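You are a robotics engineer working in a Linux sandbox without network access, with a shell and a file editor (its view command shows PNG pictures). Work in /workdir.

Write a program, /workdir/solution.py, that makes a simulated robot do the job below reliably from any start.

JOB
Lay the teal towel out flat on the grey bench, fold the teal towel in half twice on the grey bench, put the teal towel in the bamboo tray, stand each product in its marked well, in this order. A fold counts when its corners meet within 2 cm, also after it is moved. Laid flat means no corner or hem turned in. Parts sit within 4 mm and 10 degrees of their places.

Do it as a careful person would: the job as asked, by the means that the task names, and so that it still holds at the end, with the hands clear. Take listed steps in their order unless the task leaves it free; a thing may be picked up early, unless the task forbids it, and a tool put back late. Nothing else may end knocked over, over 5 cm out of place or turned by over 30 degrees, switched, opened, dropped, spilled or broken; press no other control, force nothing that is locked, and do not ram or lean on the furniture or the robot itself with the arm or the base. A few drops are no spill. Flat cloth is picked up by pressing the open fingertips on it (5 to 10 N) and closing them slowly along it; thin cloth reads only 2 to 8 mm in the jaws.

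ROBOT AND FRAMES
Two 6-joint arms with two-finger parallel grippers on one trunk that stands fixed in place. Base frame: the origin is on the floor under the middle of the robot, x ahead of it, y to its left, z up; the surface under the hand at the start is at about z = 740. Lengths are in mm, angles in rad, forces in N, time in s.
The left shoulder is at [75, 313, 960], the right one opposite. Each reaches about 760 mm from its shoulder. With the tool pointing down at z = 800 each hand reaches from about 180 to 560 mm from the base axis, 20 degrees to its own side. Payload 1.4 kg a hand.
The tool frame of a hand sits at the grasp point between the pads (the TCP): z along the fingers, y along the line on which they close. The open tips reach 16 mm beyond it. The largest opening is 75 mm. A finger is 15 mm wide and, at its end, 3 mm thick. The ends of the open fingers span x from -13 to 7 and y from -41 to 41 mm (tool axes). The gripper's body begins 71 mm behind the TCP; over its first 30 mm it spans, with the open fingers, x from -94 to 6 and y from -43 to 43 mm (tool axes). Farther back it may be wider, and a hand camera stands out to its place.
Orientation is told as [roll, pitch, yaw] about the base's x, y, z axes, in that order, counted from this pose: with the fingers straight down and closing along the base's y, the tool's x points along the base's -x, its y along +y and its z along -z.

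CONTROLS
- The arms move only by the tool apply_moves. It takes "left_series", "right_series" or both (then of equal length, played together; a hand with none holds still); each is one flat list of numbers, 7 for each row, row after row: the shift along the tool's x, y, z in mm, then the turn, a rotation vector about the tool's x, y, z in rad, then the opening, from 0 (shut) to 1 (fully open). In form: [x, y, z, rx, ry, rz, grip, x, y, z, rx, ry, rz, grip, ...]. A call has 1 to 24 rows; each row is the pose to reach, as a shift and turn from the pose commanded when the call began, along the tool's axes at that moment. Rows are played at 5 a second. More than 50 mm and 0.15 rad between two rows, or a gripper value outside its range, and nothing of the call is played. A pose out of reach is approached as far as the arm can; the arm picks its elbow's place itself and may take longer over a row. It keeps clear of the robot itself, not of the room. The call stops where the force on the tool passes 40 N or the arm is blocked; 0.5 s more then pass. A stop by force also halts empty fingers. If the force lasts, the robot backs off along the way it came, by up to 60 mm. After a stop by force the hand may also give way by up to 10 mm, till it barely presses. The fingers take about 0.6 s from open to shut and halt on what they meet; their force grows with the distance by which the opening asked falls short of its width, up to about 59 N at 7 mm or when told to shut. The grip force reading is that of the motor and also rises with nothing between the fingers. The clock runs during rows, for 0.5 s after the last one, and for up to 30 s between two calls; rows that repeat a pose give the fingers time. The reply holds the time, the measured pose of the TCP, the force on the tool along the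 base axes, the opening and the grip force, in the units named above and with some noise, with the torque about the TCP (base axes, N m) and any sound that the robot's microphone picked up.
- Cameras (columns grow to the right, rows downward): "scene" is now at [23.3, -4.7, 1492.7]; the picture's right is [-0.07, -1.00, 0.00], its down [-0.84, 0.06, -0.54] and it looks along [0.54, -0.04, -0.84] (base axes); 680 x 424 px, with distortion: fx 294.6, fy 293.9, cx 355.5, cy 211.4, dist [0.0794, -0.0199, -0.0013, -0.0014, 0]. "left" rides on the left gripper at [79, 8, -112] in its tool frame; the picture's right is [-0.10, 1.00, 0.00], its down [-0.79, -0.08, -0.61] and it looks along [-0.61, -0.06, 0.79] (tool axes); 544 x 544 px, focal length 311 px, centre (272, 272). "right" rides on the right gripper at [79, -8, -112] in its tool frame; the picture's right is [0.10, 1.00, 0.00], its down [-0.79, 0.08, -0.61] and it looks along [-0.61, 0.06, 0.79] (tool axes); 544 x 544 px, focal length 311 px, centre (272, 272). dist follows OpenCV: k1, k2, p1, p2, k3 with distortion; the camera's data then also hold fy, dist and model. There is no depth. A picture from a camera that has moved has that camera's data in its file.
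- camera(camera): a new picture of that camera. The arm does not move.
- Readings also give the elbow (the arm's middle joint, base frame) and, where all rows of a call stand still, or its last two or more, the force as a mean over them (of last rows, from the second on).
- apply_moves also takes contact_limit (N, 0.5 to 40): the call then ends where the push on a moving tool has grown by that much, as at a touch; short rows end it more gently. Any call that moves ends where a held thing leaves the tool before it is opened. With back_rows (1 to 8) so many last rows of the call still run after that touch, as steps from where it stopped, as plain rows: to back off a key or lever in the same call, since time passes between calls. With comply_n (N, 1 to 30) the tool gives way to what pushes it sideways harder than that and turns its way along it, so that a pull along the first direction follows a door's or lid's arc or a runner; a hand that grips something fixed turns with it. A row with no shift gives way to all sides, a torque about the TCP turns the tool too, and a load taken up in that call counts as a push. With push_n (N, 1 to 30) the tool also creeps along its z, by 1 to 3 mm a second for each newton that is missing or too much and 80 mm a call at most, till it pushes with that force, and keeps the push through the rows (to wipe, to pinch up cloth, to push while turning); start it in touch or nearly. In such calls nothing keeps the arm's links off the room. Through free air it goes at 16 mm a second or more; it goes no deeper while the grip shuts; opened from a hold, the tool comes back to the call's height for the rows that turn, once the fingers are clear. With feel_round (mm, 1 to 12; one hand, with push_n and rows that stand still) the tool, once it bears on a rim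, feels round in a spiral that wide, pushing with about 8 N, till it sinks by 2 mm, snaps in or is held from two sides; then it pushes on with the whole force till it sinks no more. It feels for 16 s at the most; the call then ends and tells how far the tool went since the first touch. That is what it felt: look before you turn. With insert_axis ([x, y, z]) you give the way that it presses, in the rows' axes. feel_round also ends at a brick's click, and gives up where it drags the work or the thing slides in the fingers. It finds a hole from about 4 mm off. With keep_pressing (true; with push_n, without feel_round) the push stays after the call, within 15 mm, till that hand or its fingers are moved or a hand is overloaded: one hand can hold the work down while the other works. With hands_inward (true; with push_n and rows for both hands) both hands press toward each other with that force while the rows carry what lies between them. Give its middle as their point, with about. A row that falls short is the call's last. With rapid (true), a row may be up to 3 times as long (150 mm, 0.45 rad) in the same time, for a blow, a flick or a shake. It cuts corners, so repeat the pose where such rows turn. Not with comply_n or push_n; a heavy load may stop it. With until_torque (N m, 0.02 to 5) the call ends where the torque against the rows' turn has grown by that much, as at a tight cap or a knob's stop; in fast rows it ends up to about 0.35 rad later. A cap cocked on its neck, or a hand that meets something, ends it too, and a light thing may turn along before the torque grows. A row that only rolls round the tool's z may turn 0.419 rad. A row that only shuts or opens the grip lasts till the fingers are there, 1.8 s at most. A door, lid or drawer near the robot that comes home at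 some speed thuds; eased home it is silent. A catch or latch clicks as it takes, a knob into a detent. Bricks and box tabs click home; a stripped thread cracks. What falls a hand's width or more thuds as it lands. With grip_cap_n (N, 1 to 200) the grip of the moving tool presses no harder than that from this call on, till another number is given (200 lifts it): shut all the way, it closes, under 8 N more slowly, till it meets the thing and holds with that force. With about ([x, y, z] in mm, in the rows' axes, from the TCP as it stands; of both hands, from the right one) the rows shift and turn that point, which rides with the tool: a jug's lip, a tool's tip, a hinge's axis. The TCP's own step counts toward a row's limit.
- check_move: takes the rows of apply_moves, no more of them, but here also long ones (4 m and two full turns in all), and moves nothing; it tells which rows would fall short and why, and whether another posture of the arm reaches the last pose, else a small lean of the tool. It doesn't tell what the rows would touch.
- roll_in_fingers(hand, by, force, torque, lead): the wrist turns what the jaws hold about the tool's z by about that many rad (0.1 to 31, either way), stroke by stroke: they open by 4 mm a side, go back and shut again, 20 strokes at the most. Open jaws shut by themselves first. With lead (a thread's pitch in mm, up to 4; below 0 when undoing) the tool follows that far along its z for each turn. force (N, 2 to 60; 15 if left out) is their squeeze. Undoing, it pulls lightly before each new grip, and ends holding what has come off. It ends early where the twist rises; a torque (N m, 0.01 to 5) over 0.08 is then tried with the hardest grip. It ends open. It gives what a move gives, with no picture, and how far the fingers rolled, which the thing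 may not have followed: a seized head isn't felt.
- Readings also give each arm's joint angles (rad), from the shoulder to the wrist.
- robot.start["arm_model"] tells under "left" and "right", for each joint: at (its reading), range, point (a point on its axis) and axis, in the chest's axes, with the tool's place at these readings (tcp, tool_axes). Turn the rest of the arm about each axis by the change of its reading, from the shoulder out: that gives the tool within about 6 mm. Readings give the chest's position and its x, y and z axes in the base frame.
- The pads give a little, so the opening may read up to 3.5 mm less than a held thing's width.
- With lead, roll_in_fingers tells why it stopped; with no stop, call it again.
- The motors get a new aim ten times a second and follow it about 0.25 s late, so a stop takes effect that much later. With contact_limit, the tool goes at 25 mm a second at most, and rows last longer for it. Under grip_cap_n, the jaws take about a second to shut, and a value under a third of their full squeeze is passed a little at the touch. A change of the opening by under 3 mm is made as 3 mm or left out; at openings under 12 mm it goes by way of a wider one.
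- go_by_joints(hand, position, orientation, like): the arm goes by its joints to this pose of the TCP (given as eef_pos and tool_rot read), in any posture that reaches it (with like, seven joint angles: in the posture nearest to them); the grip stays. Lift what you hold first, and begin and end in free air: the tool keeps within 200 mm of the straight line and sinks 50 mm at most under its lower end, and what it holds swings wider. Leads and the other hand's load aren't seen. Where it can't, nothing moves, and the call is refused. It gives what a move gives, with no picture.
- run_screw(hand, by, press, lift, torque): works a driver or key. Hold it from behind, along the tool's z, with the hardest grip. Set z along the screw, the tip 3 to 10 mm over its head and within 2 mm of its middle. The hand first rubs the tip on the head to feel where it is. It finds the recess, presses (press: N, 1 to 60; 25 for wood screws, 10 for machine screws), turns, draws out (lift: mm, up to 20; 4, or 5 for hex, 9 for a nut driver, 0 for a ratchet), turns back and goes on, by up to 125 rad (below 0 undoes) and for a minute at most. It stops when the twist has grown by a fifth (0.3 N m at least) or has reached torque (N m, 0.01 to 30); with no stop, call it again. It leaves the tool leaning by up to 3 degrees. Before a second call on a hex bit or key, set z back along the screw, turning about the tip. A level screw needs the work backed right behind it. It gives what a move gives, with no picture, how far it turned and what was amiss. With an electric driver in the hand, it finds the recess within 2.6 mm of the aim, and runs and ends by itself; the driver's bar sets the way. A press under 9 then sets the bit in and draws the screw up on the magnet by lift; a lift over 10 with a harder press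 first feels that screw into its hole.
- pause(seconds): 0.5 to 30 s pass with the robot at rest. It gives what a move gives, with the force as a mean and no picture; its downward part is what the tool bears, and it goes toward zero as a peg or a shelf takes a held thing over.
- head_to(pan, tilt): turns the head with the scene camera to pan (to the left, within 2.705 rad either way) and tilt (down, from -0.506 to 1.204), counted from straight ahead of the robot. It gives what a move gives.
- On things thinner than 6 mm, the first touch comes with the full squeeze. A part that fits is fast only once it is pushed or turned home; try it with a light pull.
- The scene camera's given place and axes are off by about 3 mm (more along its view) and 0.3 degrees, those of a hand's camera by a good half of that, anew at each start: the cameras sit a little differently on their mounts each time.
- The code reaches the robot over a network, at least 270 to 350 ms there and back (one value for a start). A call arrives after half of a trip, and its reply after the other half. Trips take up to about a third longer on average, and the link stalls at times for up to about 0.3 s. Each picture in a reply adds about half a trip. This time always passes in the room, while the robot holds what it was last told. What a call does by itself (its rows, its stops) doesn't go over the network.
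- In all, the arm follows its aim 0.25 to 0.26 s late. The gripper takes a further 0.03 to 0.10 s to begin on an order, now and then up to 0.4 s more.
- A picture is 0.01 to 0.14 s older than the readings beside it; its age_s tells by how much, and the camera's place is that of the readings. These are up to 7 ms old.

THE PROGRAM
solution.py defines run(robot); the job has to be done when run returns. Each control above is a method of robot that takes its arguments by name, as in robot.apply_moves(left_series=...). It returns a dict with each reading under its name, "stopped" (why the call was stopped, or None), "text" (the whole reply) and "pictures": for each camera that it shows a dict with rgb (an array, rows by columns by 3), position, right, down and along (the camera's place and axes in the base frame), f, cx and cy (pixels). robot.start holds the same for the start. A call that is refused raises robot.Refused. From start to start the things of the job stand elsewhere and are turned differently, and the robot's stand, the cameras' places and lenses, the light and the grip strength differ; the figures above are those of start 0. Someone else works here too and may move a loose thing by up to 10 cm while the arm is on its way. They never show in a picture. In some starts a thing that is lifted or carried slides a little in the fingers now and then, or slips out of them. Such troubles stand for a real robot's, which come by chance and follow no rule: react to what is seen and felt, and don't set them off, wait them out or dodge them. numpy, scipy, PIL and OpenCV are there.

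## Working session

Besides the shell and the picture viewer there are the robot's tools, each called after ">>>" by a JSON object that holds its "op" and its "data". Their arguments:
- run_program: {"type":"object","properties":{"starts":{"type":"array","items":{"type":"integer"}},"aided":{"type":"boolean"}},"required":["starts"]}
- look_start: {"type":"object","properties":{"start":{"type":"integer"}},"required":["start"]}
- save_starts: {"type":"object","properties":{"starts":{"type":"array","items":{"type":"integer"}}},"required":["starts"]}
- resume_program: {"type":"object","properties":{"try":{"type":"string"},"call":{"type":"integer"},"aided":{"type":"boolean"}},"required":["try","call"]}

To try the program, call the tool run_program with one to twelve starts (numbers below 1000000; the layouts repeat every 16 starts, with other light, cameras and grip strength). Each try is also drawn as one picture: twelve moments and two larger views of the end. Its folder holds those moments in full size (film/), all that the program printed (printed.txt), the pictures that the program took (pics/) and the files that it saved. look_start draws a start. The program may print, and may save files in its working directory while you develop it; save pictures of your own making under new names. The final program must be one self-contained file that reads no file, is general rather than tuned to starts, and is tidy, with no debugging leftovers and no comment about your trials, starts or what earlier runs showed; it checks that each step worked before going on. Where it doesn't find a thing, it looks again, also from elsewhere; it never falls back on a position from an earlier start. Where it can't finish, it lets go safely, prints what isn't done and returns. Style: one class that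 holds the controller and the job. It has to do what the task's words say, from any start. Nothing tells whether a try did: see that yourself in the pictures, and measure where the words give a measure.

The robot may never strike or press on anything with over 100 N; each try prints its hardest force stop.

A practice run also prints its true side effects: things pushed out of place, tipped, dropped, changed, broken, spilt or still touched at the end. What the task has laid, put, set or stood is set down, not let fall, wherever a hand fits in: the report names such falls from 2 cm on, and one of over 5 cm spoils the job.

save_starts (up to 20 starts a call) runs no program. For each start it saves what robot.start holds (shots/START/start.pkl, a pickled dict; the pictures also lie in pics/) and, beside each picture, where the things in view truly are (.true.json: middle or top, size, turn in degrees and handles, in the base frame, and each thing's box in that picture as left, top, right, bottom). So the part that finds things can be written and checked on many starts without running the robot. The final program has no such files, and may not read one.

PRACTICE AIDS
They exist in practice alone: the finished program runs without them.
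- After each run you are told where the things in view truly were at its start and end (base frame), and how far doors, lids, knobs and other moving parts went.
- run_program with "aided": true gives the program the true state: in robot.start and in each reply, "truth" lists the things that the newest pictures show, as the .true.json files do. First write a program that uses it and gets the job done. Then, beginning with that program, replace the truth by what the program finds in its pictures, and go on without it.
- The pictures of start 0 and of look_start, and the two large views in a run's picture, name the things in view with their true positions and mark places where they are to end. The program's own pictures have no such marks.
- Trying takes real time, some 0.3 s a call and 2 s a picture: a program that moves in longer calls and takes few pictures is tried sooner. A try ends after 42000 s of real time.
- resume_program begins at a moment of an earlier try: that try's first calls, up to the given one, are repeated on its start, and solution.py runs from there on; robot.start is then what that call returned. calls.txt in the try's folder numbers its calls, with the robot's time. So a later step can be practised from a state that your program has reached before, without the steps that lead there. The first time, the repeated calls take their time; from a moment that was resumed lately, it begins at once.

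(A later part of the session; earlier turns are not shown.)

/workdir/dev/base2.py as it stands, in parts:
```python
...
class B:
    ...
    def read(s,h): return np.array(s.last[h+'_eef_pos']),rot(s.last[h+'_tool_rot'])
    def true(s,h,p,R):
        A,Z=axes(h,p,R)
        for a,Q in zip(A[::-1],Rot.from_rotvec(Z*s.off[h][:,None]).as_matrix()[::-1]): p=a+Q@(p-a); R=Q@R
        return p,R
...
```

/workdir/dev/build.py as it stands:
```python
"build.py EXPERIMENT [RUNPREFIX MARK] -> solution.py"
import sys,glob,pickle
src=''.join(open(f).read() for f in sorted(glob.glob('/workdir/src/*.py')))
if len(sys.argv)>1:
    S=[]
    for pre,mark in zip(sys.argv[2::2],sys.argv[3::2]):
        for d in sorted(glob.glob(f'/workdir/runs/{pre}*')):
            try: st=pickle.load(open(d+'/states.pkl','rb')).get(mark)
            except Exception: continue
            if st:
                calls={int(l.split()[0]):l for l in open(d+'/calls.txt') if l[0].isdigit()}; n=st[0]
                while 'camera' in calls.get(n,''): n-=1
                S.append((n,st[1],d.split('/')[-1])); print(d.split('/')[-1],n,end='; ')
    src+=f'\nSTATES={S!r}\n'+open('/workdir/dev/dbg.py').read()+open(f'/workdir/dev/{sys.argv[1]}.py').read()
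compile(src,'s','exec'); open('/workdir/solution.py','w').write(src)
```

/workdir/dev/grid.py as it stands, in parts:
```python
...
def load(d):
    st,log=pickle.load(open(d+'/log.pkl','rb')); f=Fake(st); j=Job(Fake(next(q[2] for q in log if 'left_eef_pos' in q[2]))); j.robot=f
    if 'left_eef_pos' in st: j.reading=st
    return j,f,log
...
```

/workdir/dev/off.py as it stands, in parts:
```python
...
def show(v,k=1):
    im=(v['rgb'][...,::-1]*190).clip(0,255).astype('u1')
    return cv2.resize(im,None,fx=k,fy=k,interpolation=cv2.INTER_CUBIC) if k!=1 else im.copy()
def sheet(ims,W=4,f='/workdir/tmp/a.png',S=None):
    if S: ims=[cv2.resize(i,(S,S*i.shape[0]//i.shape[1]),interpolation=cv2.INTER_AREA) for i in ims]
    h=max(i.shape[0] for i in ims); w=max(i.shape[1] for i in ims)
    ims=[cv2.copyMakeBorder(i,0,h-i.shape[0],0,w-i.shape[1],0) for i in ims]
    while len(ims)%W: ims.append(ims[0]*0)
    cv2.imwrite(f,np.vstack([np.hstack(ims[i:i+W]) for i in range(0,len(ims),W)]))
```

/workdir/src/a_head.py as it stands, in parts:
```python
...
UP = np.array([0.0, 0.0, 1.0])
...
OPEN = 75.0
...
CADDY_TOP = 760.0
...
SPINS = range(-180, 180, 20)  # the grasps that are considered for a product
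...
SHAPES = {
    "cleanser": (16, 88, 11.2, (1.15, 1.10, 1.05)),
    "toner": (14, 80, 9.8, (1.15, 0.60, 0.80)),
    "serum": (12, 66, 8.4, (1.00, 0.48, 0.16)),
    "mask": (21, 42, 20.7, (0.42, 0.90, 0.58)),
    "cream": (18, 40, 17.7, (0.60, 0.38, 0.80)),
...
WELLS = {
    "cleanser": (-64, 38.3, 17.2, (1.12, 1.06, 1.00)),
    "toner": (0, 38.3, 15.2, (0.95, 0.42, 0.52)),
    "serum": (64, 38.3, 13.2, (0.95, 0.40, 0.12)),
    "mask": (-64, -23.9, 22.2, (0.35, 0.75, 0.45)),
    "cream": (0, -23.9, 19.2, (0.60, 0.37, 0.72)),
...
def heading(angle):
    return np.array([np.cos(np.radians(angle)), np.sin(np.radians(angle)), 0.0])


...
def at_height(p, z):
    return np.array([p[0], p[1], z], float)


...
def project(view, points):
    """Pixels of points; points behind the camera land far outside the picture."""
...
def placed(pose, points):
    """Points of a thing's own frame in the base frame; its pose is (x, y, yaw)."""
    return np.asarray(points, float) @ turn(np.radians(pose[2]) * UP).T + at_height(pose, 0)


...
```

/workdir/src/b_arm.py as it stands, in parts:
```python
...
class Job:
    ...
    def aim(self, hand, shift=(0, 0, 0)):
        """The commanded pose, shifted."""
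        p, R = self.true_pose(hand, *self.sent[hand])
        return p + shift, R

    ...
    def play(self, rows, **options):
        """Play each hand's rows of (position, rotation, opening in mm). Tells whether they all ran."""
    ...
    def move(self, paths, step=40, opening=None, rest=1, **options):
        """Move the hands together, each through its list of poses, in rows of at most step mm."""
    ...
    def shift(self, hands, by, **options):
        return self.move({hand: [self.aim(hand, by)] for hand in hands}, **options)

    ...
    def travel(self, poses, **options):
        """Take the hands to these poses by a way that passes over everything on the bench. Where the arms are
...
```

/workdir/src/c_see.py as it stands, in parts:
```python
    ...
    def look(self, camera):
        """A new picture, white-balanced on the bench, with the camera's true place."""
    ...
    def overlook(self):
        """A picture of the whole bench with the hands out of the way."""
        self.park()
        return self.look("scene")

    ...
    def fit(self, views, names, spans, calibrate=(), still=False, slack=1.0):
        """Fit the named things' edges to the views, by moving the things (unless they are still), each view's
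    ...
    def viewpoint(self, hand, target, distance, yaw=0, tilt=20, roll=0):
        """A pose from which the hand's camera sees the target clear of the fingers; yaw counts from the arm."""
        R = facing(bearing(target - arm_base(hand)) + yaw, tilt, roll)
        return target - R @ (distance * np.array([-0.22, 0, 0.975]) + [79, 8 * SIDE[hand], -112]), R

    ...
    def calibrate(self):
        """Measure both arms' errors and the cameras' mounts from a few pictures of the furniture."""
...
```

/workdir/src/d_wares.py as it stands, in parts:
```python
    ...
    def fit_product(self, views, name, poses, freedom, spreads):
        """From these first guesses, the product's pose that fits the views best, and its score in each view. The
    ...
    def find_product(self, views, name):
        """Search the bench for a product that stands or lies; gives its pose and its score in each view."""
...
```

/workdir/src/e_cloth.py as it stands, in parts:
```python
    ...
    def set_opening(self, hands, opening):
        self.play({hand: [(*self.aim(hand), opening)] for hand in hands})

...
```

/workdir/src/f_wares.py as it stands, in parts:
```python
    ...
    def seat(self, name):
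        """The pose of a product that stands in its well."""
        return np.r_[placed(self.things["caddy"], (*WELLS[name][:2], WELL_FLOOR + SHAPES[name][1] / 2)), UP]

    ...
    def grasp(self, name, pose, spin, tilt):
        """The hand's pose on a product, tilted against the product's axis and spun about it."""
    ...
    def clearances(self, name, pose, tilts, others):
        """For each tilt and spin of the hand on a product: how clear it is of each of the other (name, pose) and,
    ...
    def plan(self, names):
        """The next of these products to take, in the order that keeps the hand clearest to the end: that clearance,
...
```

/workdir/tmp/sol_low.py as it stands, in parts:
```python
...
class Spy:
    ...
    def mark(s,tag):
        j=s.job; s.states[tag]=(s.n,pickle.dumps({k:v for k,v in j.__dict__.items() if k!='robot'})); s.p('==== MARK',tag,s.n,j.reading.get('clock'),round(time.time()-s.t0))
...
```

```bash
cd /workdir; cat dev/x13.py dev/x12.py dev/pplan.py dev/pfind.py dev/grid.py dev/hands.py; ls runs | tail -20; cat start0/pics/000_scene.json | head -30
```

```text
def main(j,s):
    s.p('cal',j.calibrate().round(2).tolist(),j.things); j.overlook(); s.mark('cal')
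    b=np.array(s.truth['goods board']['centre']); b[2]=775; c=at_height(j.things['caddy'],760)
    for t,d,yaw,tilt in ((b,300,0,-10),(b,260,0,25),(b,260,70,20),(b,260,-70,20),(b+[0,60,0],200,0,45),(c,250,0,45)):
        j.travel({'left':j.viewpoint('left',t,d,yaw,tilt)}); j.look('left')
    for k,t in s.truth.items():
        if 'small' in k: s.p(t)
def offs(s,tag,yaw):
    c=np.array(s.truth['teal towel']['own_corners'])[ORDER]; d=(c[1:]-c[0])[:,:2]@np.array([heading(yaw)[:2],heading(yaw+90)[:2]]).T
    print(tag,str(d.round().astype(int).tolist()).replace(' ',''),int(np.linalg.norm(c[:,None,:2]-c[:,:2],axis=-1).max()),end=' | ')
def main(j,s):
    global ORDER
    q,_,_=j.towel_quad(j.overlook(),3); ORDER=np.argsort(np.array(s.truth['teal towel']['own_corners'])[:,2]); offs(s,'start',0)
    if ROT:
        c=at_height(q.mean(0),758); a=bearing(q[1]+q[2]-q[0]-q[3]); j.slide('right',(c,a+35-ROT/2),(np.array([365,j.lane+15,758.]),35+ROT/2)); q,_,_=j.towel_quad(j.overlook(),3); offs(s,'rot',0)
    PINCHES[4]=PIN
    along, across = unit(q[3] - q[0]), unit(q[1] - q[0])
    h=j.take_edge({"right": (q[0], along, across)}, 4); offs(s,'rise',0)
    tray = j.things["tray"]; yaw = (tray[2] + 45) % 90 - 45; p0=j.tips('right')
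    for w in WAY:
        if w[0]=='h': st=[(at_height(p0+w[1]*along,w[2]),leaning(facing(bearing(across)),bearing(along),w[3]))]
        else: st=[(at_height(tray, z) + back * heading(yaw + 90) + (h["right"][0] - 78) * heading(yaw), leaning(facing(yaw), yaw + 90, lean)) for back,z,lean in w]
        j.drape([{'right':x} for x in st],step=12); offs(s,'',0 if w[0]=='h' else yaw)
    j.let_go(['right'],55); j.overlook(); offs(s,'end',yaw)
    if SQ:
        q,_,_=j.towel_quad(j.look('scene'),3); u,v=heading(yaw+90),heading(yaw+180); T=at_height(tray,0)
        c=np.array(s.truth['teal towel']['own_corners']); du=114-((c-T)@u).max(); dv=114-((c-T)@v).max(); print(round(du),round(dv))
        p=at_height(q.mean(0),764)-SQ[0]*u; R=facing(yaw-90)
        j.travel(j.station({'right':(p+45*UP,R)}),opening=OPEN); j.press({'right':(p,R)},OPEN,9); z=j.aim('right')[0][2]-TIP
        for a,b in SQ[1]:
            j.carry([{'right':(at_height(p+(du+a)*u+(dv+b)*v,z),R)}],step=6); offs(s,'push',yaw)
        j.rise(['right'],60); offs(s,'up',yaw); j.robot.pause(seconds=3); j.overlook(); offs(s,'end',yaw)
WAY=[('h',10,835,0),[(130,850,0)],[(45,860,0)],[(8,850,0)],[(-15,820,10)],[(-35,790,20),(-45,765,25)]]
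ROT=-90
PIN=(18,76,66,14,22,0)
SQ=None
exec(open('/workdir/dev/off.py').read()); exec(open('/workdir/dev/lay.py').read())
for s in range(16):
    st=pickle.load(open(f'/workdir/shots/{s}/start.pkl','rb')); j=Job(Fake(st)); T=things(s); c=T['facial caddy']; j.things['caddy']=np.array([*c['centre'][:2],c['yaw']])
    j.errors['left'][:]=np.r_[0,.04,-.04,.06,np.zeros(6)]*(1 if s%2 else -1)*float(sys.argv[1])
    for n in SHAPES:
        t=next(t for k,t in T.items() if 'small '+n in k); a=np.radians(t['tilt']); j.products[n]=np.r_[t['centre'],np.sin(a)*heading(92)+np.cos(a)*UP]
    todo=list(SHAPES); o=[]; t0=time.time()
    while todo:
        c,n,spin,tilt=j.plan(todo); todo.remove(n); j.products[n]=j.seat(n); o.append(f"{n[:4]} R{np.hypot(*(j.seat(n)[:2]-arm_base('left')[:2])):.0f} t{tilt} s{spin} c{c:.0f}")
    print(s,' | '.join(o),round(time.time()-t0))
exec(open('/workdir/dev/grid.py').read().split("if __name__")[0])
def truth_of(V):
    T={}; [T.update(v['truth']) for v in V]
    return {n:next(t for k,t in T.items() if 'small '+n in k) for n in SHAPES},T
def draw(im,v,name,pose,col=(0,0,255)):
    pts,d,faces,ins=product_model(name); a=unit(pose[3:]); tw=unit(v['eye']-pose[:3]); ac=unit(np.cross(tw,a)); F=np.array([ac,np.cross(a,ac),a])
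    for q in project(v,pose[:3]+pts[faces*(tw@a)>=0]@F): cv2.circle(im,tuple((q*16).astype(int)),14,col,-1,cv2.LINE_AA,4)
if __name__=='__main__':
  ims=[]
  for d in sorted(glob.glob('/workdir/runs/056*')):
    j,V=views(d); P,T=truth_of(V); W=[V[7]]+[V[8+int(i)] for i in sys.argv[1].split(',') if i]; pics=[show(v) for v in W]
    off=j.things['caddy'][:2]-T['facial caddy']['centre'][:2]
    for n in SHAPES:
        t0=time.time(); p,sc=j.find_product(W,n); print(d[-2:],n,(p[:3]-P[n]['centre']-np.r_[off,0]).round(1),round(np.degrees(np.arccos(p[5]))),P[n]['tilt'],sc,round(time.time()-t0,1))
        for im,v in zip(pics,W): draw(im,v,n,p)
    ims+=[im[:300] for im in pics[1:]]
  if ims: sheet(ims,len(W)-1)
"grid.py RUN what[,what] : rectified scene pictures of all starts of a run; what = index into the scene views"
exec(open('/workdir/dev/off.py').read())
def load(d):
    st,log=pickle.load(open(d+'/log.pkl','rb')); f=Fake(st); j=Job(Fake(next(q[2] for q in log if 'left_eef_pos' in q[2]))); j.robot=f
    if 'left_eef_pos' in st: j.reading=st
    return j,f,log
def views(d,cams=('scene','left','right'),sel=None):
    j,f,log=load(d); V=[]
    for n,k,r,state,where,i in log:
        if 'left_eef_pos' in r: j.reading=r
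        if n=='camera' and k['camera'] in cams and (sel is None or sel(i,where)):
            j.errors,j.mounts,j.things,j.products=pickle.loads(state); f.nxt=r; v=j.look(k['camera']); v.update(n=i,where=where,truth={t['name']:t for t in r.get('truth',[])},reading=j.reading,state=state); V.append(v)
    return j,V
def level(v,box=(160,620,-290,170),lane=0,k=1.):
    g=ground(box[0],box[1],box[2]+lane,box[3]+lane,744,k); im=(sample(v['rgb'],project(v,g))[...,::-1]*190).clip(0,255).astype('u1'); im=np.rot90(im.transpose(1,0,2),2).copy()
    px=lambda q:(int(im.shape[1]-1-(q[1]-g[0,0,1])/k),int(im.shape[0]-1-(q[0]-g[0,0,0])/k))
    for q in v['truth'].get('teal towel',{}).get('own_corners',[]): cv2.circle(im,px(q),3,(0,0,255),-1)
    return im,px
if __name__=='__main__':
    ims=[]; idx=[int(a) for a in sys.argv[2].split(',')]
    for d in sorted(glob.glob(f'/workdir/runs/{sys.argv[1]}*')):
        j,V=views(d,('scene',))
        for i in idx:
            if -len(V)<=i<len(V):
                v=V[i]; t=v['truth'].get('teal towel'); y=t['centre'][1]+60 if t else 0; im,_=level(v,lane=y)
                cv2.putText(im,f"{d.split('start')[1]} #{v['n']} {t and t['lies_open']}",(4,22),0,.8,(0,0,0),2); ims.append(im)
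    sheet(ims,int(sys.argv[3]) if len(sys.argv)>3 else 4,S=int(sys.argv[4]) if len(sys.argv)>4 else 300)
"hands.py RUN cols size [n,n,..] : hand pictures with true corners"
exec(open('/workdir/dev/grid.py').read().split("if __name__")[0])
ims=[]; N=[int(a) for a in sys.argv[4].split(',')] if len(sys.argv)>4 else None
for pre in sys.argv[1].split(','):
  for d in sorted(glob.glob(f'/workdir/runs/{pre}*')):
    j,V=views(d,HANDS,lambda i,w:N is None or i in N)
    for v in V:
        im=show(v)
        for k,q in enumerate(v['truth'].get('teal towel',{}).get('own_corners',[])): cv2.circle(im,tuple(project(v,q).astype(int)),4,[(0,0,255),(0,255,255),(255,0,255),(255,0,0)][k],-1)
        cv2.putText(im,f"{d.split('start')[1]} #{v['n']} {v['camera'][0]}",(4,26),0,.9,(0,0,200),2); ims.append(im)
sheet(ims,int(sys.argv[2]),S=int(sys.argv[3]))
045_start59
046_start48
046_start49
046_start50
046_start51
046_start52
046_start53
046_start59
047_start52
048_start52
049_start52
050_start52
051_start52
052_start52
053_start52
054_start52
055_start52
056_start55
056_start58
056_start61
{"position": [23.3, -4.7, 1492.7], "right": [-0.0673, -0.9977, 0.0], "down": [-0.8405, 0.0567, -0.5388], "along": [0.5376, -0.0363, -0.8424], "f": 294.6, "cx": 355.5, "cy": 211.4, "fy": 293.9, "dist": [0.0794, -0.0199, -0.0013, -0.0014, 0], "model": "radial", "age_s": 0.052}
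```

View /workdir/start0/pics/000_scene.png

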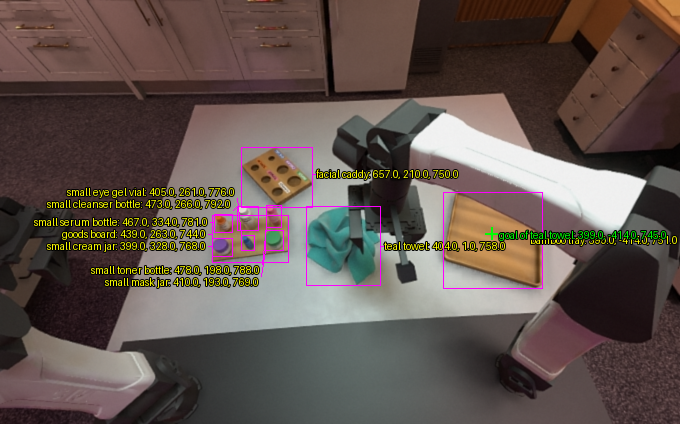

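```bash
cd /workdir; cat > src/g_place.py <<'E'

    # -------------------------------------------------------------- handling the products

    def survey_products(self, names):
        """Find these products: roughly in the scene camera's picture, then from three sides with the left hand's."""
        views = [self.overlook()]
        middle = np.median([self.find_product(views, name)[0][:3] for name in names], 0)
        for yaw in (70, 0, -70):
            self.travel({"left": self.viewpoint("left", middle, 260, yaw, 20)}, opening=OPEN)
            views.append(self.look("left"))
        for name in names:
            pose, scores = self.find_product(views, name)
            self.products[name] = np.r_[pose[:3], UP] if pose[5] > 0.99 else pose
            self.robot.p('FOUND', name, pose[:3], pose[3:].round(2).tolist(), scores.round(2).tolist())

    def steer(self, point, goal, tolerance, tries):
        """Bring a point that rides with the left hand to a goal, adding what the joints' friction holds back."""
        for _ in range(tries):
            p, R = self.pose("left")
            error = goal - p - R @ point
            if np.linalg.norm(error) < tolerance or not self.shift(["left"], error, step=10):
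                break

    def pick(self, name, spin, tilt):
        """Take a product. Gives its pose in the tool's frame, or None."""
        radius, height = SHAPES[name][:2]
        p, R = self.grasp(name, self.products[name], spin, tilt)
        self.travel({"left": (p + 60 * UP, R)}, opening=2 * radius + 18)
        views = [self.look("left")]
        pose, scores = self.fit_product(views, name, self.products[name][None], np.eye(6)[:2], (4, 2, 0.7))
        self.robot.p('HOVER', name, pose[:3] - self.products[name][:3], scores.round(2).tolist())
        p, R = self.grasp(name, pose, spin, tilt)
        lag = self.aim("left")[0] - self.pose("left")[0]
        self.move({"left": [(p + lag + 50 * UP, R), (p + lag + 5 * UP, R)]}, step=12)
        self.steer(np.zeros(3), p, 1.5, 2)
        self.look("left")
        self.play({"left": [(*self.aim("left"), 0)] * 4}, grip_cap_n=25)
        p, R = self.pose("left")
        held = np.r_[(pose[:3] - p) @ R, pose[3:] @ R] * [1, 0, 1, 1, 0, 1]
        self.shift(["left"], 60 * UP, step=15)
        return held

    def see_held(self, view, name, held):
        """Measure how a product lies in the fingers, from a guess; both poses are in the tool's frame."""
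        p, R = view["tool"]
        guess = np.r_[p + R @ held[:3], R @ held[3:]]
        pivot = np.r_[np.cross(R[:, 1], guess[:3] - p), np.cross(R[:, 1], guess[3:])] / 40
        freedom = np.r_[np.c_[R.T * [[1], [0.4], [1]], np.zeros((3, 3))], [pivot], [np.r_[0, 0, 0, R[:, 1] / 150]]]
        pose, scores = self.fit_product([view], name, guess[None], freedom, (3, 1.5, 0.7, 0.3))
        return np.r_[(pose[:3] - p) @ R, pose[3:] @ R], scores[0]

    def hide(self, view, name, pose):
        """Take a product out of what counts as clear in a view."""
        radius, height = SHAPES[name][:2]
        rim = np.array([heading(angle) for angle in range(0, 360, 30)]) * (radius + 2)
        points = np.r_[rim - height / 2 * UP, rim + (height / 2 + 2) * UP]
        points = pose[:3] + points @ Rotation.align_vectors([pose[3:]], [UP])[0].as_matrix().T
        if ((points - view["eye"]) @ view["axes"][:, 2]).min() > 10:
            cv2.fillConvexPoly(view["clear"], cv2.convexHull(project(view, points).astype("i4")), 0)

    def insert(self, name, held):
        """Stand the held product in its well."""
        radius, height = SHAPES[name][:2]
        tilt = np.degrees(np.arctan2(-held[3], -held[5]))
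        table = self.clearances(name, self.seat(name), [tilt], list(self.products.items()))
        R = self.grasp(name, self.seat(name), SPINS[table[0].min(1).argmax()], tilt)[1]
        self.travel({"left": (self.seat(name)[:3] - R @ held[:3] + 60 * UP, R)}, step=30)
        for above in (22, 8, 3, None):
            view = self.look("left")
            held, score = self.see_held(view, name, held)
            p, R = view["tool"]
            self.products[name] = np.r_[p + R @ held[:3], R @ held[3:]]
            for other in self.products.items():
                self.hide(view, *other)
            share = self.fit([view], ["caddy"], (14, 8, 5, 3, 2), slack=3)[0]
            foot = held[:3] - height / 2 * held[3:]
            p, R = view["tool"]
            well = at_height(self.seat(name), CADDY_TOP)
            self.robot.note(name, p + R @ foot - well, R @ held[3:], held, score, share, view["slack"])
            well += self.pose("left")[0] + self.pose("left")[1] @ foot - p - R @ foot
            if above:
                self.steer(foot, well + above * UP, 0.6, 4)
        self.shift(["left"], -19 * UP, step=4)
        p, R = self.pose("left")
        self.robot.note(name, p + R @ foot - well, R @ held[3:], held, score, share, view["slack"])
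        self.set_opening(["left"], 2 * radius + 18)
        self.shift(["left"], 70 * UP, step=15)
        self.products[name] = self.seat(name)
E
cat > dev/x14.py <<'E'
SHOW_TOWEL=False
def tru(s,name):
    t=next(t for k,t in s.truth.items() if 'small '+name in k); c=s.truth['facial caddy']
    return np.array(t['centre'])-placed([*c['centre'][:2],c['yaw']],(*WELLS[name][:2],CADDY_TOP+SHAPES[name][1]/2)),t['tilt']
def main(j,s):
    def note(name,off,axis,held,score,share,slack):
        t,tilt=tru(s,name); mid=off+SHAPES[name][1]/2*(axis-UP)
        s.p('NOTE',name,'foot',off,'mid',mid,'true',t,'ERR',mid-t,'tilt',round(np.degrees(np.arccos(min(1,axis[2]))),1),tilt,'held',held[:3],round(score,2),round(share,2),slack[:3],np.degrees(slack[3:]))
    s.__dict__['note']=note
    if not STATE:
        s.p('cal',j.calibrate().round(2).tolist(),j.things); j.survey_products(list(SHAPES)); s.mark('cal')
    todo=list(SHAPES)
    while todo:
        c,n,spin,tilt=j.plan(todo); todo.remove(n); s.p('PLAN',n,c,spin,tilt)
        held=j.pick(n,spin,tilt); j.insert(n,held); t,a=tru(s,n); print(n[:4],tilt,t.round(),a,end='|')
    j.overlook()
E
python3 dev/build.py x14; python3 -c "
import json;print(json.load(open('shots/0/pics/000_scene.true.json'))[:3])" | cut -c1-1200
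```

```text
Traceback (most recent call last):
  File "<string>", line 2, in <module>
    import json;print(json.load(open('shots/0/pics/000_scene.true.json'))[:3])
                      ~~~~~~~~~~~~~~~~~~~~~~~~~~~~~~~~~~~~~~~~~~~~~~~~~~~^^^^
KeyError: slice(None, 3, None)
```

>>> {"op": "run_program", "data": {"starts": [0,1,2,3], "aided": true}}

```text
start 0: the program ran to its end; ended at 324 s after 184 calls; force stops 0; side effects: none; picture: runs/057_start0/film.png
truly, at the start (base frame, mm): teal towel middle [404.0, 1.0, 758.0], its own corners [[280.0, -23.0, 743.0], [403.0, -98.0, 743.0], [526.0, -28.0, 743.0], [370.0, 110.0, 743.0]], 35% lying open; grey bench top [600.0, -55.0, 740.0], turned -90.0 degrees; facial tray top [399.0, -414.0, 745.0], turned -112.0 degrees; facial caddy middle [657.0, 210.0, 750.0], turned 38.0 degrees; small cleanser bottle middle [473.0, 266.0, 792.0], turned -85.0 degrees; small toner bottle middle [478.0, 198.0, 788.0], turned -85.0 degrees; small serum bottle middle [467.0, 334.0, 781.0], turned -85.0 degrees; small mask jar middle [410.0, 193.0, 769.0], turned -85.0 degrees; small cream jar middle [399.0, 328.0, 768.0], turned -85.0 degrees; small eye gel vial middle [405.0, 261.0, 776.0], turned -85.0 degrees; goods board middle [439.0, 263.0, 744.0], turned -85.0 degrees; bamboo tray middle [399.0, -414.0, 751.0], turned -112.0 degrees
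truly, at the end (base frame, mm): teal towel middle [404.0, 1.0, 758.0], its own corners [[280.0, -23.0, 743.0], [403.0, -98.0, 743.0], [526.0, -28.0, 743.0], [370.0, 110.0, 743.0]], 35% lying open; grey bench top [600.0, -55.0, 740.0], turned -90.0 degrees; facial tray top [399.0, -414.0, 745.0], turned -112.0 degrees; facial caddy middle [657.0, 211.0, 750.0], turned 38.0 degrees; small cleanser bottle middle [583.0, 201.0, 790.0], turned -91.0 degrees; small toner bottle middle [476.0, 200.0, 788.0], turned -86.0 degrees; small serum bottle middle [683.0, 279.0, 779.0], turned -30.0 degrees; small mask jar middle [621.0, 152.0, 773.0], turned -78.0 degrees; small cream jar middle [669.0, 192.0, 772.0], turned -87.0 degrees; small eye gel vial middle [721.0, 231.0, 774.0], turned -85.0 degrees; bamboo tray middle [399.0, -414.0, 751.0], turned -112.0 degrees; goods board middle [439.0, 263.0, 744.0], turned -85.0 degrees
eye  50 [ -1.  -1. -14.] 0|crea 45 [-4. -0. -8.] 31|seru 45 [ -1.  -2. -14.] 0|tone 35 [-157.  -41.  -12.] 0|mask 35 [-0. -1. -8.] 24|clea 45 [  0.  -1. -14.] 0|

start 1: the program ran to its end; ended at 305 s after 182 calls; force stops 0; side effects: none; picture: runs/057_start1/film.png
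truly, at the start (base frame, mm): teal towel middle [404.0, 1.0, 758.0], its own corners [[280.0, -23.0, 743.0], [403.0, -98.0, 743.0], [526.0, -28.0, 743.0], [370.0, 110.0, 743.0]], 35% lying open; grey bench top [600.0, -55.0, 740.0], turned -90.0 degrees; facial tray top [405.0, -368.0, 745.0], turned -71.0 degrees; facial caddy middle [634.0, 233.0, 750.0], turned 106.0 degrees; small cleanser bottle middle [462.0, 247.0, 792.0], turned -90.0 degrees; small toner bottle middle [463.0, 179.0, 788.0], turned -90.0 degrees; small serum bottle middle [461.0, 315.0, 781.0], turned -90.0 degrees; small mask jar middle [395.0, 178.0, 769.0], turned -90.0 degrees; small cream jar middle [393.0, 314.0, 768.0], turned -90.0 degrees; small eye gel vial middle [394.0, 246.0, 776.0], turned -90.0 degrees; goods board middle [428.0, 247.0, 744.0], turned -90.0 degrees; bamboo tray middle [405.0, -368.0, 751.0], turned -71.0 degrees
truly, at the end (base frame, mm): teal towel middle [404.0, 1.0, 758.0], its own corners [[280.0, -23.0, 743.0], [403.0, -98.0, 743.0], [526.0, -28.0, 743.0], [370.0, 110.0, 743.0]], 35% lying open; grey bench top [600.0, -55.0, 740.0], turned -90.0 degrees; facial tray top [405.0, -368.0, 745.0], turned -71.0 degrees; facial caddy middle [634.0, 233.0, 750.0], turned 106.0 degrees; small cleanser bottle middle [615.0, 161.0, 790.0], turned -76.0 degrees; small toner bottle middle [599.0, 221.0, 786.0], turned -161.0 degrees; small serum bottle middle [581.0, 284.0, 779.0], turned -94.0 degrees; small mask jar middle [674.0, 178.0, 767.0], turned -80.0 degrees; small cream jar middle [650.0, 243.0, 771.0], turned -121.0 degrees; small eye gel vial middle [639.0, 302.0, 774.0], turned -83.0 degrees; bamboo tray middle [405.0, -368.0, 751.0], turned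 -71.0 degrees; goods board middle [428.0, 247.0, 744.0], turned -90.0 degrees
mask 45 [ -1.  -0. -14.] 0|crea 45 [-7.  3. -9.] 58|clea 30 [  0.   0. -14.] 0|eye  30 [ -0.   1. -14.] 0|seru 20 [  1.   0. -14.] 0|tone 35 [  2.  -1. -14.] 0|

start 2: the program ran to its end; ended at 312 s after 180 calls; force stops 0; side effects: none; picture: runs/057_start2/film.png
truly, at the start (base frame, mm): teal towel middle [404.0, 1.0, 758.0], its own corners [[280.0, -23.0, 743.0], [403.0, -98.0, 743.0], [526.0, -28.0, 743.0], [370.0, 110.0, 743.0]], 35% lying open; grey bench top [600.0, -55.0, 740.0], turned -90.0 degrees; facial tray top [349.0, -353.0, 745.0], turned -75.0 degrees; facial caddy middle [654.0, 155.0, 750.0], turned 75.0 degrees; small cleanser bottle middle [466.0, 233.0, 792.0], turned -92.0 degrees; small toner bottle middle [464.0, 165.0, 788.0], turned -92.0 degrees; small serum bottle middle [467.0, 301.0, 781.0], turned -92.0 degrees; small mask jar middle [396.0, 167.0, 769.0], turned -92.0 degrees; small cream jar middle [400.0, 303.0, 768.0], turned -92.0 degrees; small eye gel vial middle [398.0, 235.0, 776.0], turned -92.0 degrees; goods board middle [432.0, 234.0, 744.0], turned -92.0 degrees; bamboo tray middle [349.0, -353.0, 751.0], turned -75.0 degrees
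truly, at the end (base frame, mm): teal towel middle [404.0, 1.0, 758.0], its own corners [[280.0, -23.0, 743.0], [403.0, -98.0, 743.0], [526.0, -28.0, 743.0], [370.0, 110.0, 743.0]], 35% lying open; grey bench top [600.0, -55.0, 740.0], turned -90.0 degrees; facial tray top [349.0, -353.0, 745.0], turned -75.0 degrees; facial caddy middle [654.0, 155.0, 750.0], turned 75.0 degrees; small cleanser bottle middle [631.0, 131.0, 776.0], turned -30.0 degrees; small toner bottle middle [616.0, 164.0, 786.0], turned -147.0 degrees; small serum bottle middle [568.0, 253.0, 752.0], turned 90.0 degrees; small mask jar middle [662.0, 87.0, 767.0], turned -69.0 degrees; small cream jar middle [678.0, 148.0, 766.0], turned -87.0 degrees; small eye gel vial middle [693.0, 210.0, 774.0], turned -89.0 degrees; bamboo tray middle [349.0, -353.0, 751.0], turned -75.0 degrees; goods board middle [432.0, 234.0, 744.0], turned -92.0 degrees
eye  45 [  0.  -1. -14.] 0|crea 45 [ -0.   0. -14.] 0|mask 50 [  0.   1. -14.] 0|seru 30 [-66.  26. -41.] 90|tone 30 [ -1.  -1. -14.] 0|clea 50 [ 31.  28. -28.] 90|

start 3: the program ran to its end; ended at 307 s after 182 calls; force stops 1, the hardest at 40 N; side effects: none; picture: runs/057_start3/film.png
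truly, at the start (base frame, mm): teal towel middle [404.0, 1.0, 758.0], its own corners [[280.0, -23.0, 743.0], [403.0, -98.0, 743.0], [526.0, -28.0, 743.0], [370.0, 110.0, 743.0]], 35% lying open; grey bench top [600.0, -55.0, 740.0], turned -90.0 degrees; facial tray top [434.0, -433.0, 745.0], turned -121.0 degrees; facial caddy middle [641.0, 126.0, 750.0], turned -130.0 degrees; small cleanser bottle middle [475.0, 276.0, 792.0], turned -84.0 degrees; small toner bottle middle [482.0, 208.0, 788.0], turned -84.0 degrees; small serum bottle middle [467.0, 343.0, 781.0], turned -84.0 degrees; small mask jar middle [415.0, 201.0, 769.0], turned -84.0 degrees; small cream jar middle [399.0, 336.0, 768.0], turned -84.0 degrees; small eye gel vial middle [407.0, 268.0, 776.0], turned -84.0 degrees; goods board middle [441.0, 272.0, 744.0], turned -84.0 degrees
truly, at the end (base frame, mm): teal towel middle [404.0, 1.0, 758.0], its own corners [[280.0, -23.0, 743.0], [403.0, -98.0, 743.0], [526.0, -28.0, 743.0], [370.0, 110.0, 743.0]], 35% lying open; grey bench top [600.0, -55.0, 740.0], turned -90.0 degrees; facial tray top [434.0, -433.0, 745.0], turned -121.0 degrees; facial caddy middle [662.0, 144.0, 750.0], turned -133.0 degrees; small cleanser bottle middle [714.0, 173.0, 804.0], turned -95.0 degrees; small toner bottle middle [718.0, 133.0, 800.0], turned -106.0 degrees; small serum bottle middle [670.0, 89.0, 793.0], turned -109.0 degrees; small mask jar middle [680.0, 208.0, 774.0], turned -78.0 degrees; small cream jar middle [644.0, 163.0, 770.0], turned -52.0 degrees; small eye gel vial middle [625.0, 133.0, 788.0], turned -34.0 degrees; bamboo tray middle [434.0, -433.0, 751.0], turned -121.0 degrees; goods board middle [441.0, 272.0, 744.0], turned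 -84.0 degrees
mask 40 [ 2. -3. -7.] 29|clea 50 [-30.  -0.   0.] 0|crea 40 [-4. -3. -9.] 55|seru 40 [25. 18.  0.] 0|tone 45 [29. 16.  0.] 0|eye  50 [24. 20.  0.] 0|
```

```bash
cd /workdir; grep -h -E "^(PLAN|NOTE|HOVER|FOUND|cal)" runs/057_start0/out.txt | cut -c1-220; sed -n '/PLAN crea/,/PLAN seru/p' runs/057_start0/out.txt | cut -c1-200 | grep -v NOTE
```

```text
cal [0.96, 0.98, 0.97, 0.96, 0.98, 0.97, 0.93] {'bench': array([602.4, -56.8,   0.1]), 'tray': array([ 403. , -415.3,   67.7]), 'caddy': array([657.4, 207.6,  38. ])}
FOUND cleanser [470.  263.7 791.8] [0.01, 0.01, 1.0] [0.29, 0.38, 0.42, 0.35]
FOUND toner [476.5 196.5 787.5] [-0.01, 0.0, 1.0] [0.36, 0.47, 0.4, 0.48]
FOUND serum [465.1 331.3 779.4] [-0.0, -0.0, 1.0] [0.16, 0.2, 0.4, 0.38]
FOUND mask [408.4 191.4 769.6] [0.01, 0.02, 1.0] [0.52, 0.0, 0.47, 0.4]
FOUND cream [397.4 326.4 768.8] [-0.01, -0.01, 1.0] [0.52, 0.36, 0.54, 0.36]
FOUND eye gel [402.7 259.3 776.3] [-0.0, -0.0, 1.0] [0.33, 0.5, 0.59, 0.59]
PLAN eye gel 4.040916167520661 0 50
HOVER eye gel [-0.4 -0.7  0. ] [0.57]
NOTE eye gel foot [ 2.3 -1.  49. ] mid [-0.6 -1.9 48.8] true [-0.1 -1.6 49. ] ERR [-0.4 -0.4 -0.2] tilt 6.1 0 held [ 2.4 -0.5  2.3] 0.04 0.92 [ 0.  -0.  -0.8] [ 0.1 -0.1  0. ]
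NOTE eye gel foot [ 0.9 -0.1 21.2] mid [-2.5 -0.8 21. ] true [-2.1  0.4 21. ] ERR [-0.4 -1.2 -0. ] tilt 7.2 0 held [ 3.  -0.6  2.3] 0.04 0.88 [ 0.  -0.  -0.4] [0.1 0.  0. ]
NOTE eye gel foot [-1.2 -0.1  6.8] mid [-4.3  0.   6.6] true [-3.1  0.4  7. ] ERR [-1.2 -0.4 -0.4] tilt 6.3 0 held [ 4.2 -1.2  2. ] 0.04 0.84 [-0.   0.  -0.3] [ 0.1 -0.1 -0. ]
NOTE eye gel foot [-0.4  0.2  0.2] mid [-3.1 -0.7  0.1] true [-3.1  0.4  0. ] ERR [ 0.1 -1.1  0.1] tilt 5.8 0 held [ 2.6 -0.6  2.2] 0.04 0.86 [-0.   0.  -0.9] [ 0.  0. -0.]
NOTE eye gel foot [ 1.2 -0.1 -9.9] mid [ -1.7  -0.9 -10. ] true [-1.1  0.4 -9. ] ERR [-0.5 -1.4 -1. ] tilt 6.2 0 held [ 2.6 -0.6  2.2] 0.04 0.86 [-0.   0.  -0.9] [ 0.  0. -0.]
PLAN cream 12.985952459156527 0 45
HOVER cream [-1.  -0.3  0. ] [0.53]
NOTE cream foot [-2.9  1.6 47.7] mid [-1.   0.8 47.5] true [ 3.3  0.8 49. ] ERR [-4.2 -0.  -1.5] tilt 6.1 0 held [10.4  1.   7.7] 0.31 0.93 [ 0.  -0.  -0.7] [-0.  0.  0.]
NOTE cream foot [ 0.2 -0.4 20.6] mid [ 2.5 -1.1 20.4] true [ 7.3 -1.2 22. ] ERR [-4.8  0.1 -1.6] tilt 7.0 0 held [10.5  0.8  7.7] 0.28 0.9 [ 0.   0.  -1.3] [ 0. -0.  0.]
NOTE cream foot [ 7.4 -0.7  7.2] mid [ 9.5 -0.6  7.1] true [ 7.3 -1.2  9. ] ERR [ 2.2  0.5 -1.9] tilt 6.1 0 held [ 6.3  0.6 12.6] 0.25 0.87 [ 0.  -0.  -1.2] [-0. -0.  0.]
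NOTE cream foot [1.  0.2 5.4] mid [3.4 0.1 5.2] true [ 0.3 -1.2  7. ] ERR [ 3.1  1.3 -1.8] tilt 7.0 1 held [ 6.   0.5 12.7] 0.27 0.88 [-0.   0.  -1.4] [-0.1 -0.  -0. ]
NOTE cream foot [ 4.5 -1.1 -2.8] mid [ 6.6 -1.  -2.9] true [ 3.3 -2.2  0. ] ERR [ 3.3  1.1 -2.9] tilt 6.0 1 held [ 6.   0.5 12.7] 0.27 0.88 [-0.   0.  -1.4] [-0.1 -0.  -0. ]
PLAN serum 12.659721766602997 -60 45
HOVER serum [ 2.4 -3.2  0. ] [0.29]
NOTE serum foot [ 0.1  1.  50.7] mid [-2.   3.4 50.5] true [-2.9  1.4 50. ] ERR [0.8 2.  0.5] tilt 5.6 1 held [ 1.6  2.1 -2. ] 0.06 0.89 [ 0.   0.  -0.3] [ 0.1 -0.   0. ]
NOTE serum foot [-0.6 -0.3 18.5] mid [-0.4  2.2 18.4] true [-2.9 -0.6 18. ] ERR [2.5 2.8 0.4] tilt 4.3 1 held [ 2.6  2.4 -0.2] 0.07 0.85 [ 0.  -0.  -0.9] [ 0.2 -0.   0. ]
NOTE serum foot [-2.4  0.2  2.5] mid [-3.3  1.3  2.5] true [-3.9 -0.6  2. ] ERR [0.6 1.9 0.5] tilt 2.4 0 held [ 3.6  1.4 -0.6] 0.08 0.79 [ 0.   0.  -0.5] [0.1 0.1 0. ]
NOTE serum foot [ 0.1 -0.3  2.6] mid [-1.9  1.3  2.5] true [-1.9 -0.6  3. ] ERR [-0.1  1.8 -0.5] tilt 4.4 1 held [ 3.9  1.3 -1.2] 0.08 0.75 [ 0.  -0.  -0.7] [0.1 0.1 0. ]
NOTE serum foot [  0.4  -0.7 -12.4] mid [ -1.6   0.9 -12.5] true [ -1.9  -0.6 -12. ] ERR [ 0.3  1.5 -0.5] tilt 4.5 1 held [ 3.9  1.3 -1.2] 0.08 0.75 [ 0.  -0.  -0.7] [0.1 0.1 0. ]
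PLAN toner 12.943945108223916 80 35
HOVER toner [1.3 3.  0. ] [0.36]
NOTE toner foot [-6.   3.6 46.6] mid [ 1.2  1.7 45.9] true [-157.4  -41.2  -12. ] ERR [158.6  42.9  57.9] tilt 10.7 0 held [ 9.8  3.7 10.9] 0.01 0.89 [-0.   0.  -0.5] [ 0.1 -0.1 -0. ]
NOTE toner foot [-15.6   8.3  34.6] mid [ 0.9  1.8 30.4] true [-157.4  -41.2  -12. ] ERR [158.3  43.   42.4] tilt 26.3 0 held [11.3  1.6 -0.2] 0.01 0.88 [-0.   0.  -0.6] [ 0.1 -0.2  0. ]
NOTE toner foot [  3.6  -4.4 -11.3] mid [ 13.   -6.4 -12.5] true [-157.4  -41.2  -12. ] ERR [170.4  34.7  -0.5] tilt 13.9 0 held [22.4  3.1 10.3] 0.02 0.86 [ 0.   0.  -1.4] [-0.  -0.2  0. ]
NOTE toner foot [ 1.2 -2.9 -8.8] mid [ 12.4  -5.1 -10.5] true [-157.4  -41.2  -12. ] ERR [169.8  36.    1.5] tilt 16.6 0 held [22.5  1.1 21.9] 0.01 0.89 [ 0.  0. -1.] [ 0.  -0.2  0. ]
NOTE toner foot [  2.9  -4.1 -21. ] mid [ 13.8  -6.3 -22.6] true [-157.4  -41.2  -12. ] ERR [171.2  34.8 -10.6] tilt 16.2 0 held [22.5  1.1 21.9] 0.01 0.89 [ 0.  0. -1.] [ 0.  -0.2  0. ]
PLAN mask 13.499095771719386 20 35
HOVER mask [0.4 0.9 0. ] [0.41]
NOTE mask foot [-3.9 -0.6 39.6] mid [ 2.3 -0.1 38.7] true [-0.3 -1.8 46. ] ERR [ 2.6  1.6 -7.3] tilt 17.3 0 held [ 6.8  1.  16.1] 0.23 0.89 [ 0.   0.  -0.9] [-0.1 -0.1  0. ]
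NOTE mask foot [ 3.5  2.3 14.5] mid [10.2  2.5 13.4] true [ 1.7  0.2 23. ] ERR [ 8.5  2.3 -9.6] tilt 18.8 1 held [ 2.2  1.2 21.2] 0.21 0.88 [ 0.  -0.  -1.3] [ 0.1  0.1 -0. ]
NOTE mask foot [1.9 3.3 7. ] mid [8.6 3.2 5.9] true [-2.3  0.2 16. ] ERR [ 10.9   3.  -10.1] tilt 18.7 1 held [ 1.4  1.6 22.9] 0.22 0.88 [ 0.   0.  -1.2] [0.1 0.2 0. ]
NOTE mask foot [ 3.7 -4.5  2.2] mid [10.  -4.7  1.2] true [-4.3 -3.8 13. ] ERR [ 14.3  -1.  -11.8] tilt 17.4 1 held [-1.1 -2.7 25.7] 0.21 0.91 [ 0.   0.  -0.9] [ 0.1  0.2 -0. ]
NOTE mask foot [ 5.  -5.1 -8.5] mid [11.  -5.3 -9.4] true [-3.3 -3.8  2. ] ERR [ 14.3  -1.5 -11.4] tilt 16.6 0 held [-1.1 -2.7 25.7] 0.21 0.91 [ 0.   0.  -0.9] [ 0.1  0.2 -0. ]
PLAN cleanser 12.791213867995815 0 45
HOVER cleanser [3.  0.9 0. ] [0.38]
NOTE cleanser foot [-2.3  4.3 47.8] mid [-3.7  4.3 47.8] true [-3.   4.2 47. ] ERR [-0.7  0.1  0.8] tilt 1.8 1 held [ 9.6 -0.3  8.6] 0.26 0.87 [ 0.  -0.   0.2] [ 0.1  0.2 -0. ]
NOTE cleanser foot [-1.  -0.9 20.9] mid [-1.9  0.2 20.9] true [-1.  -0.8 20. ] ERR [-0.9  1.   0.9] tilt 1.9 1 held [9.9 1.  8. ] 0.23 0.83 [-0.  -0.  -0.3] [0.2 0.2 0. ]
NOTE cleanser foot [ 2.9 -1.5  8.1] mid [ 0.5 -1.3  8. ] true [ 1.  -1.8  8. ] ERR [-0.5  0.5  0. ] tilt 3.2 1 held [ 9.7 -0.3  8.9] 0.24 0.74 [-0.   0.  -0.1] [0.2 0.2 0. ]
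NOTE cleanser foot [-10.5   2.9 -14.4] mid [ -6.4   1.4 -14.7] true [ 0.  -0.8  4. ] ERR [ -6.5   2.2 -18.7] tilt 5.6 1 held [27.   0.6 18. ] 0.31 0.69 [-0.   0.  -0.9] [ 0.1 -0.   0. ]
NOTE cleanser foot [-10.8   2.9 -32.2] mid [ -6.6   1.5 -32.4] true [  0.   -0.8 -14. ] ERR [ -6.6   2.2 -18.4] tilt 5.8 1 held [27.   0.6 18. ] 0.31 0.69 [-0.   0.  -0.9] [ 0.1 -0.   0. ]
PLAN cream 12.985952459156527 0 45
48 105.3 carry/travel/pick l tips [409.  326.6 830.5] err [ 0.3 -0.7  1. ] [ 0.3 -0.1 -0. ] F [-1.4, -0.6, 0.6] gap 53.9
49 cam left look/pick/_run_code
HOVER cream [-1.  -0.3  0. ] [0.53]
50 108.1 pick/_run_code l tips [406.6 327.7 774.8] err [-0.7 -0.1  1.2] [0.3 0.1 0.1] F [-0.4, -0.2, 0.9] gap 53.9
51 109.4 shift/steer/pick l tips [406.7 327.  768.9] err [-1.6  0.   0.7] [ 0.2  0.3 -0. ] F [-0.5, 1.0, 1.6] gap 53.9
52 cam left look/pick/_run_code
53 112.6 pick/_run_code/_run_module_as_main l tips [408.1 326.7 769. ] err [-0.4 -0.3  0.6] [ 0.1 -0.3  0. ] F [-0.4, 1.1, 1.1] gap 35.0
54 114.7 shift/pick l tips [405.3 327.3 825.4] err [-2.9  0.2 -2.8] [0.  0.7 0.2] F [0.5, 0.8, -1.9] gap 35.0
55 119.4 carry/travel/insert l tips [685.1 190.  829.9] err [-0.6  0.3  2.8] [-0.1 -0.1 -0.3] F [0.5, 0.7, 0.0] gap 35.0
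56 cam left look/insert/_run_code
57 121.9 shift/steer/insert l tips [687.9 189.5 804.2] err [-0.7  1.4  2.7] [-0.2  0.  -0.3] F [7.1, -1.6, -0.6] gap 35.0
58 123.2 shift/steer/insert l tips [687.5 188.7 803. ] err [-1.4  1.6  1.6] [-0.1  0.2 -0.2] F [-0.5, 0.3, 1.1] gap 35.0
59 124.5 shift/steer/insert l tips [688.5 188.2 803.3] err [-1.1  1.4  0.6] [-0.2 -0.1 -0.3] F [-4.0, 0.8, 0.4] gap 35.0
60 125.7 shift/steer/insert l tips [688.4 188.1 803.3] err [-0.7  1.1 -0.3] [-0.2 -0.1 -0.3] F [-1.5, -0.3, 0.2] gap 35.0
61 cam left look/insert/_run_code
62 128.1 shift/steer/insert l tips [687.8 187.8 793.9] err [-1.2  0.5  2.9] [-0.2 -0.1 -0.3] F [-0.5, 0.5, 0.8] gap 35.0
63 129.4 shift/steer/insert l tips [687.8 188.4 788.9] err [-1.6  0.4  1.1] [-0.1  0.2 -0.2] F [-0.1, 0.1, 1.4] gap 35.0
64 130.7 shift/steer/insert l tips [688.8 188.3 790.2] err [-1.2  0.3  0.7] [-0.1 -0.1 -0.2] F [-4.3, 0.5, -0.1] gap 35.0
65 132.0 shift/steer/insert l tips [688.8 188.1 790.3] err [-0.6 -0.   0.3] [-0.1 -0.1 -0.2] F [-2.4, 0.9, 0.0] gap 35.0
66 cam left look/insert/_run_code
67 134.1 shift/steer/insert l tips [679.3 190.  776.9] err [-2.6  1.1 -8.9] [-0.   0.7 -0.3] F [2.2, 0.6, -0.1] gap 35.0
68 135.4 shift/steer/insert l tips [680.1 189.1 784.3] err [ -4.2   1.4 -10.5] [ 0.1  0.8 -0.2] F [1.2, 0.3, -2.1] gap 35.0
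69 136.7 shift/steer/insert l tips [682.6 188.6 788.9] err [-3.3  1.3 -7.6] [-0.1  0.6 -0.3] F [0.3, 0.4, -0.9] gap 35.0
70 137.9 shift/steer/insert l tips [682.2 188.9 788.5] err [-2.8  1.3 -5.1] [-0.   0.7 -0.3] F [2.5, -0.3, -1.2] gap 35.0
71 cam left look/insert/_run_code
72 140.8 shift/insert l tips [685.3 187.7 780.5] err [0.2 0.2 5.7] [-0.3 -0.3 -0.3] F [-3.0, -0.4, 1.3] gap 35.0
73 142.0 set_opening/insert/_run_code l tips [686.1 187.5 777.6] err [ 0.9 -0.1  2.7] [-0.2 -0.4  0. ] F [-1.8, 0.0, 0.6] gap 53.9
74 144.3 shift/insert l tips [684.  188.5 837.1] err [-1.   0.9 -7.6] [-0.   0.6 -0. ] F [0.1, 0.5, -1.4] gap 53.9
PLAN serum 12.659721766602997 -60 45
```

```bash
cd /workdir; cat dev/off.py; cat > dev/ins.py <<'E'
"ins.py RUN cols size where [n,..]: left pictures with fitted caddy edges and the products"
exec(open('/workdir/dev/pfind.py').read().split("if __name__=='__main__':\n  ims")[0])
ims=[]; N=[int(a) for a in sys.argv[5].split(',')] if len(sys.argv)>5 else None
for d in sorted(glob.glob(f'/workdir/runs/{sys.argv[1]}*')):
    j,V=views(d,('left',),lambda i,w:(N is None or i in N) and any(x in w for x in sys.argv[4].split(',')))
    for v in V:
        im=show(v); cv2.putText(im,f"{d.split('start')[1]} #{v['n']}",(4,530),0,.9,(0,0,200),2); ims.append(im)
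sheet(ims,int(sys.argv[2]),S=int(sys.argv[3]))
E
python3 dev/ins.py 057_start0 6 300 pick,insert
```

```text
"offline access to logged pictures"
import pickle,sys,glob,time,os
import numpy as np
np.set_printoptions(suppress=True,linewidth=200,precision=2)
exec(''.join(open(f).read() for f in sorted(glob.glob('/workdir/src/*.py'))))
class Fake:
    def __init__(s,st): s.start=st
    def camera(s,camera): return s.nxt
def views_of(run,job=None):
    st,log=pickle.load(open(f'/workdir/runs/{run}/log.pkl','rb')); f=Fake(st); j=job or Job(f if 'left_eef_pos' in st else Fake(next(q[2] for q in log if 'left_eef_pos' in q[2]))); j.robot=f; V=[]; T={}
    for i,(n,k,r,*_) in enumerate(log):
        if 'left_eef_pos' in r: j.reading=r
        if n=='camera':
            f.nxt=r; v=j.look(k['camera']); v['n']=i+1; v['truth']={t['name']:t for t in r.get('truth',[])}; V.append(v); T.update(v['truth'])
    return j,V,T
def show(v,k=1):
    im=(v['rgb'][...,::-1]*190).clip(0,255).astype('u1')
    return cv2.resize(im,None,fx=k,fy=k,interpolation=cv2.INTER_CUBIC) if k!=1 else im.copy()
def sheet(ims,W=4,f='/workdir/tmp/a.png',S=None):
    if S: ims=[cv2.resize(i,(S,S*i.shape[0]//i.shape[1]),interpolation=cv2.INTER_AREA) for i in ims]
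    h=max(i.shape[0] for i in ims); w=max(i.shape[1] for i in ims)
    ims=[cv2.copyMakeBorder(i,0,h-i.shape[0],0,w-i.shape[1],0) for i in ims]
    while len(ims)%W: ims.append(ims[0]*0)
    cv2.imwrite(f,np.vstack([np.hstack(ims[i:i+W]) for i in range(0,len(ims),W)]))
```

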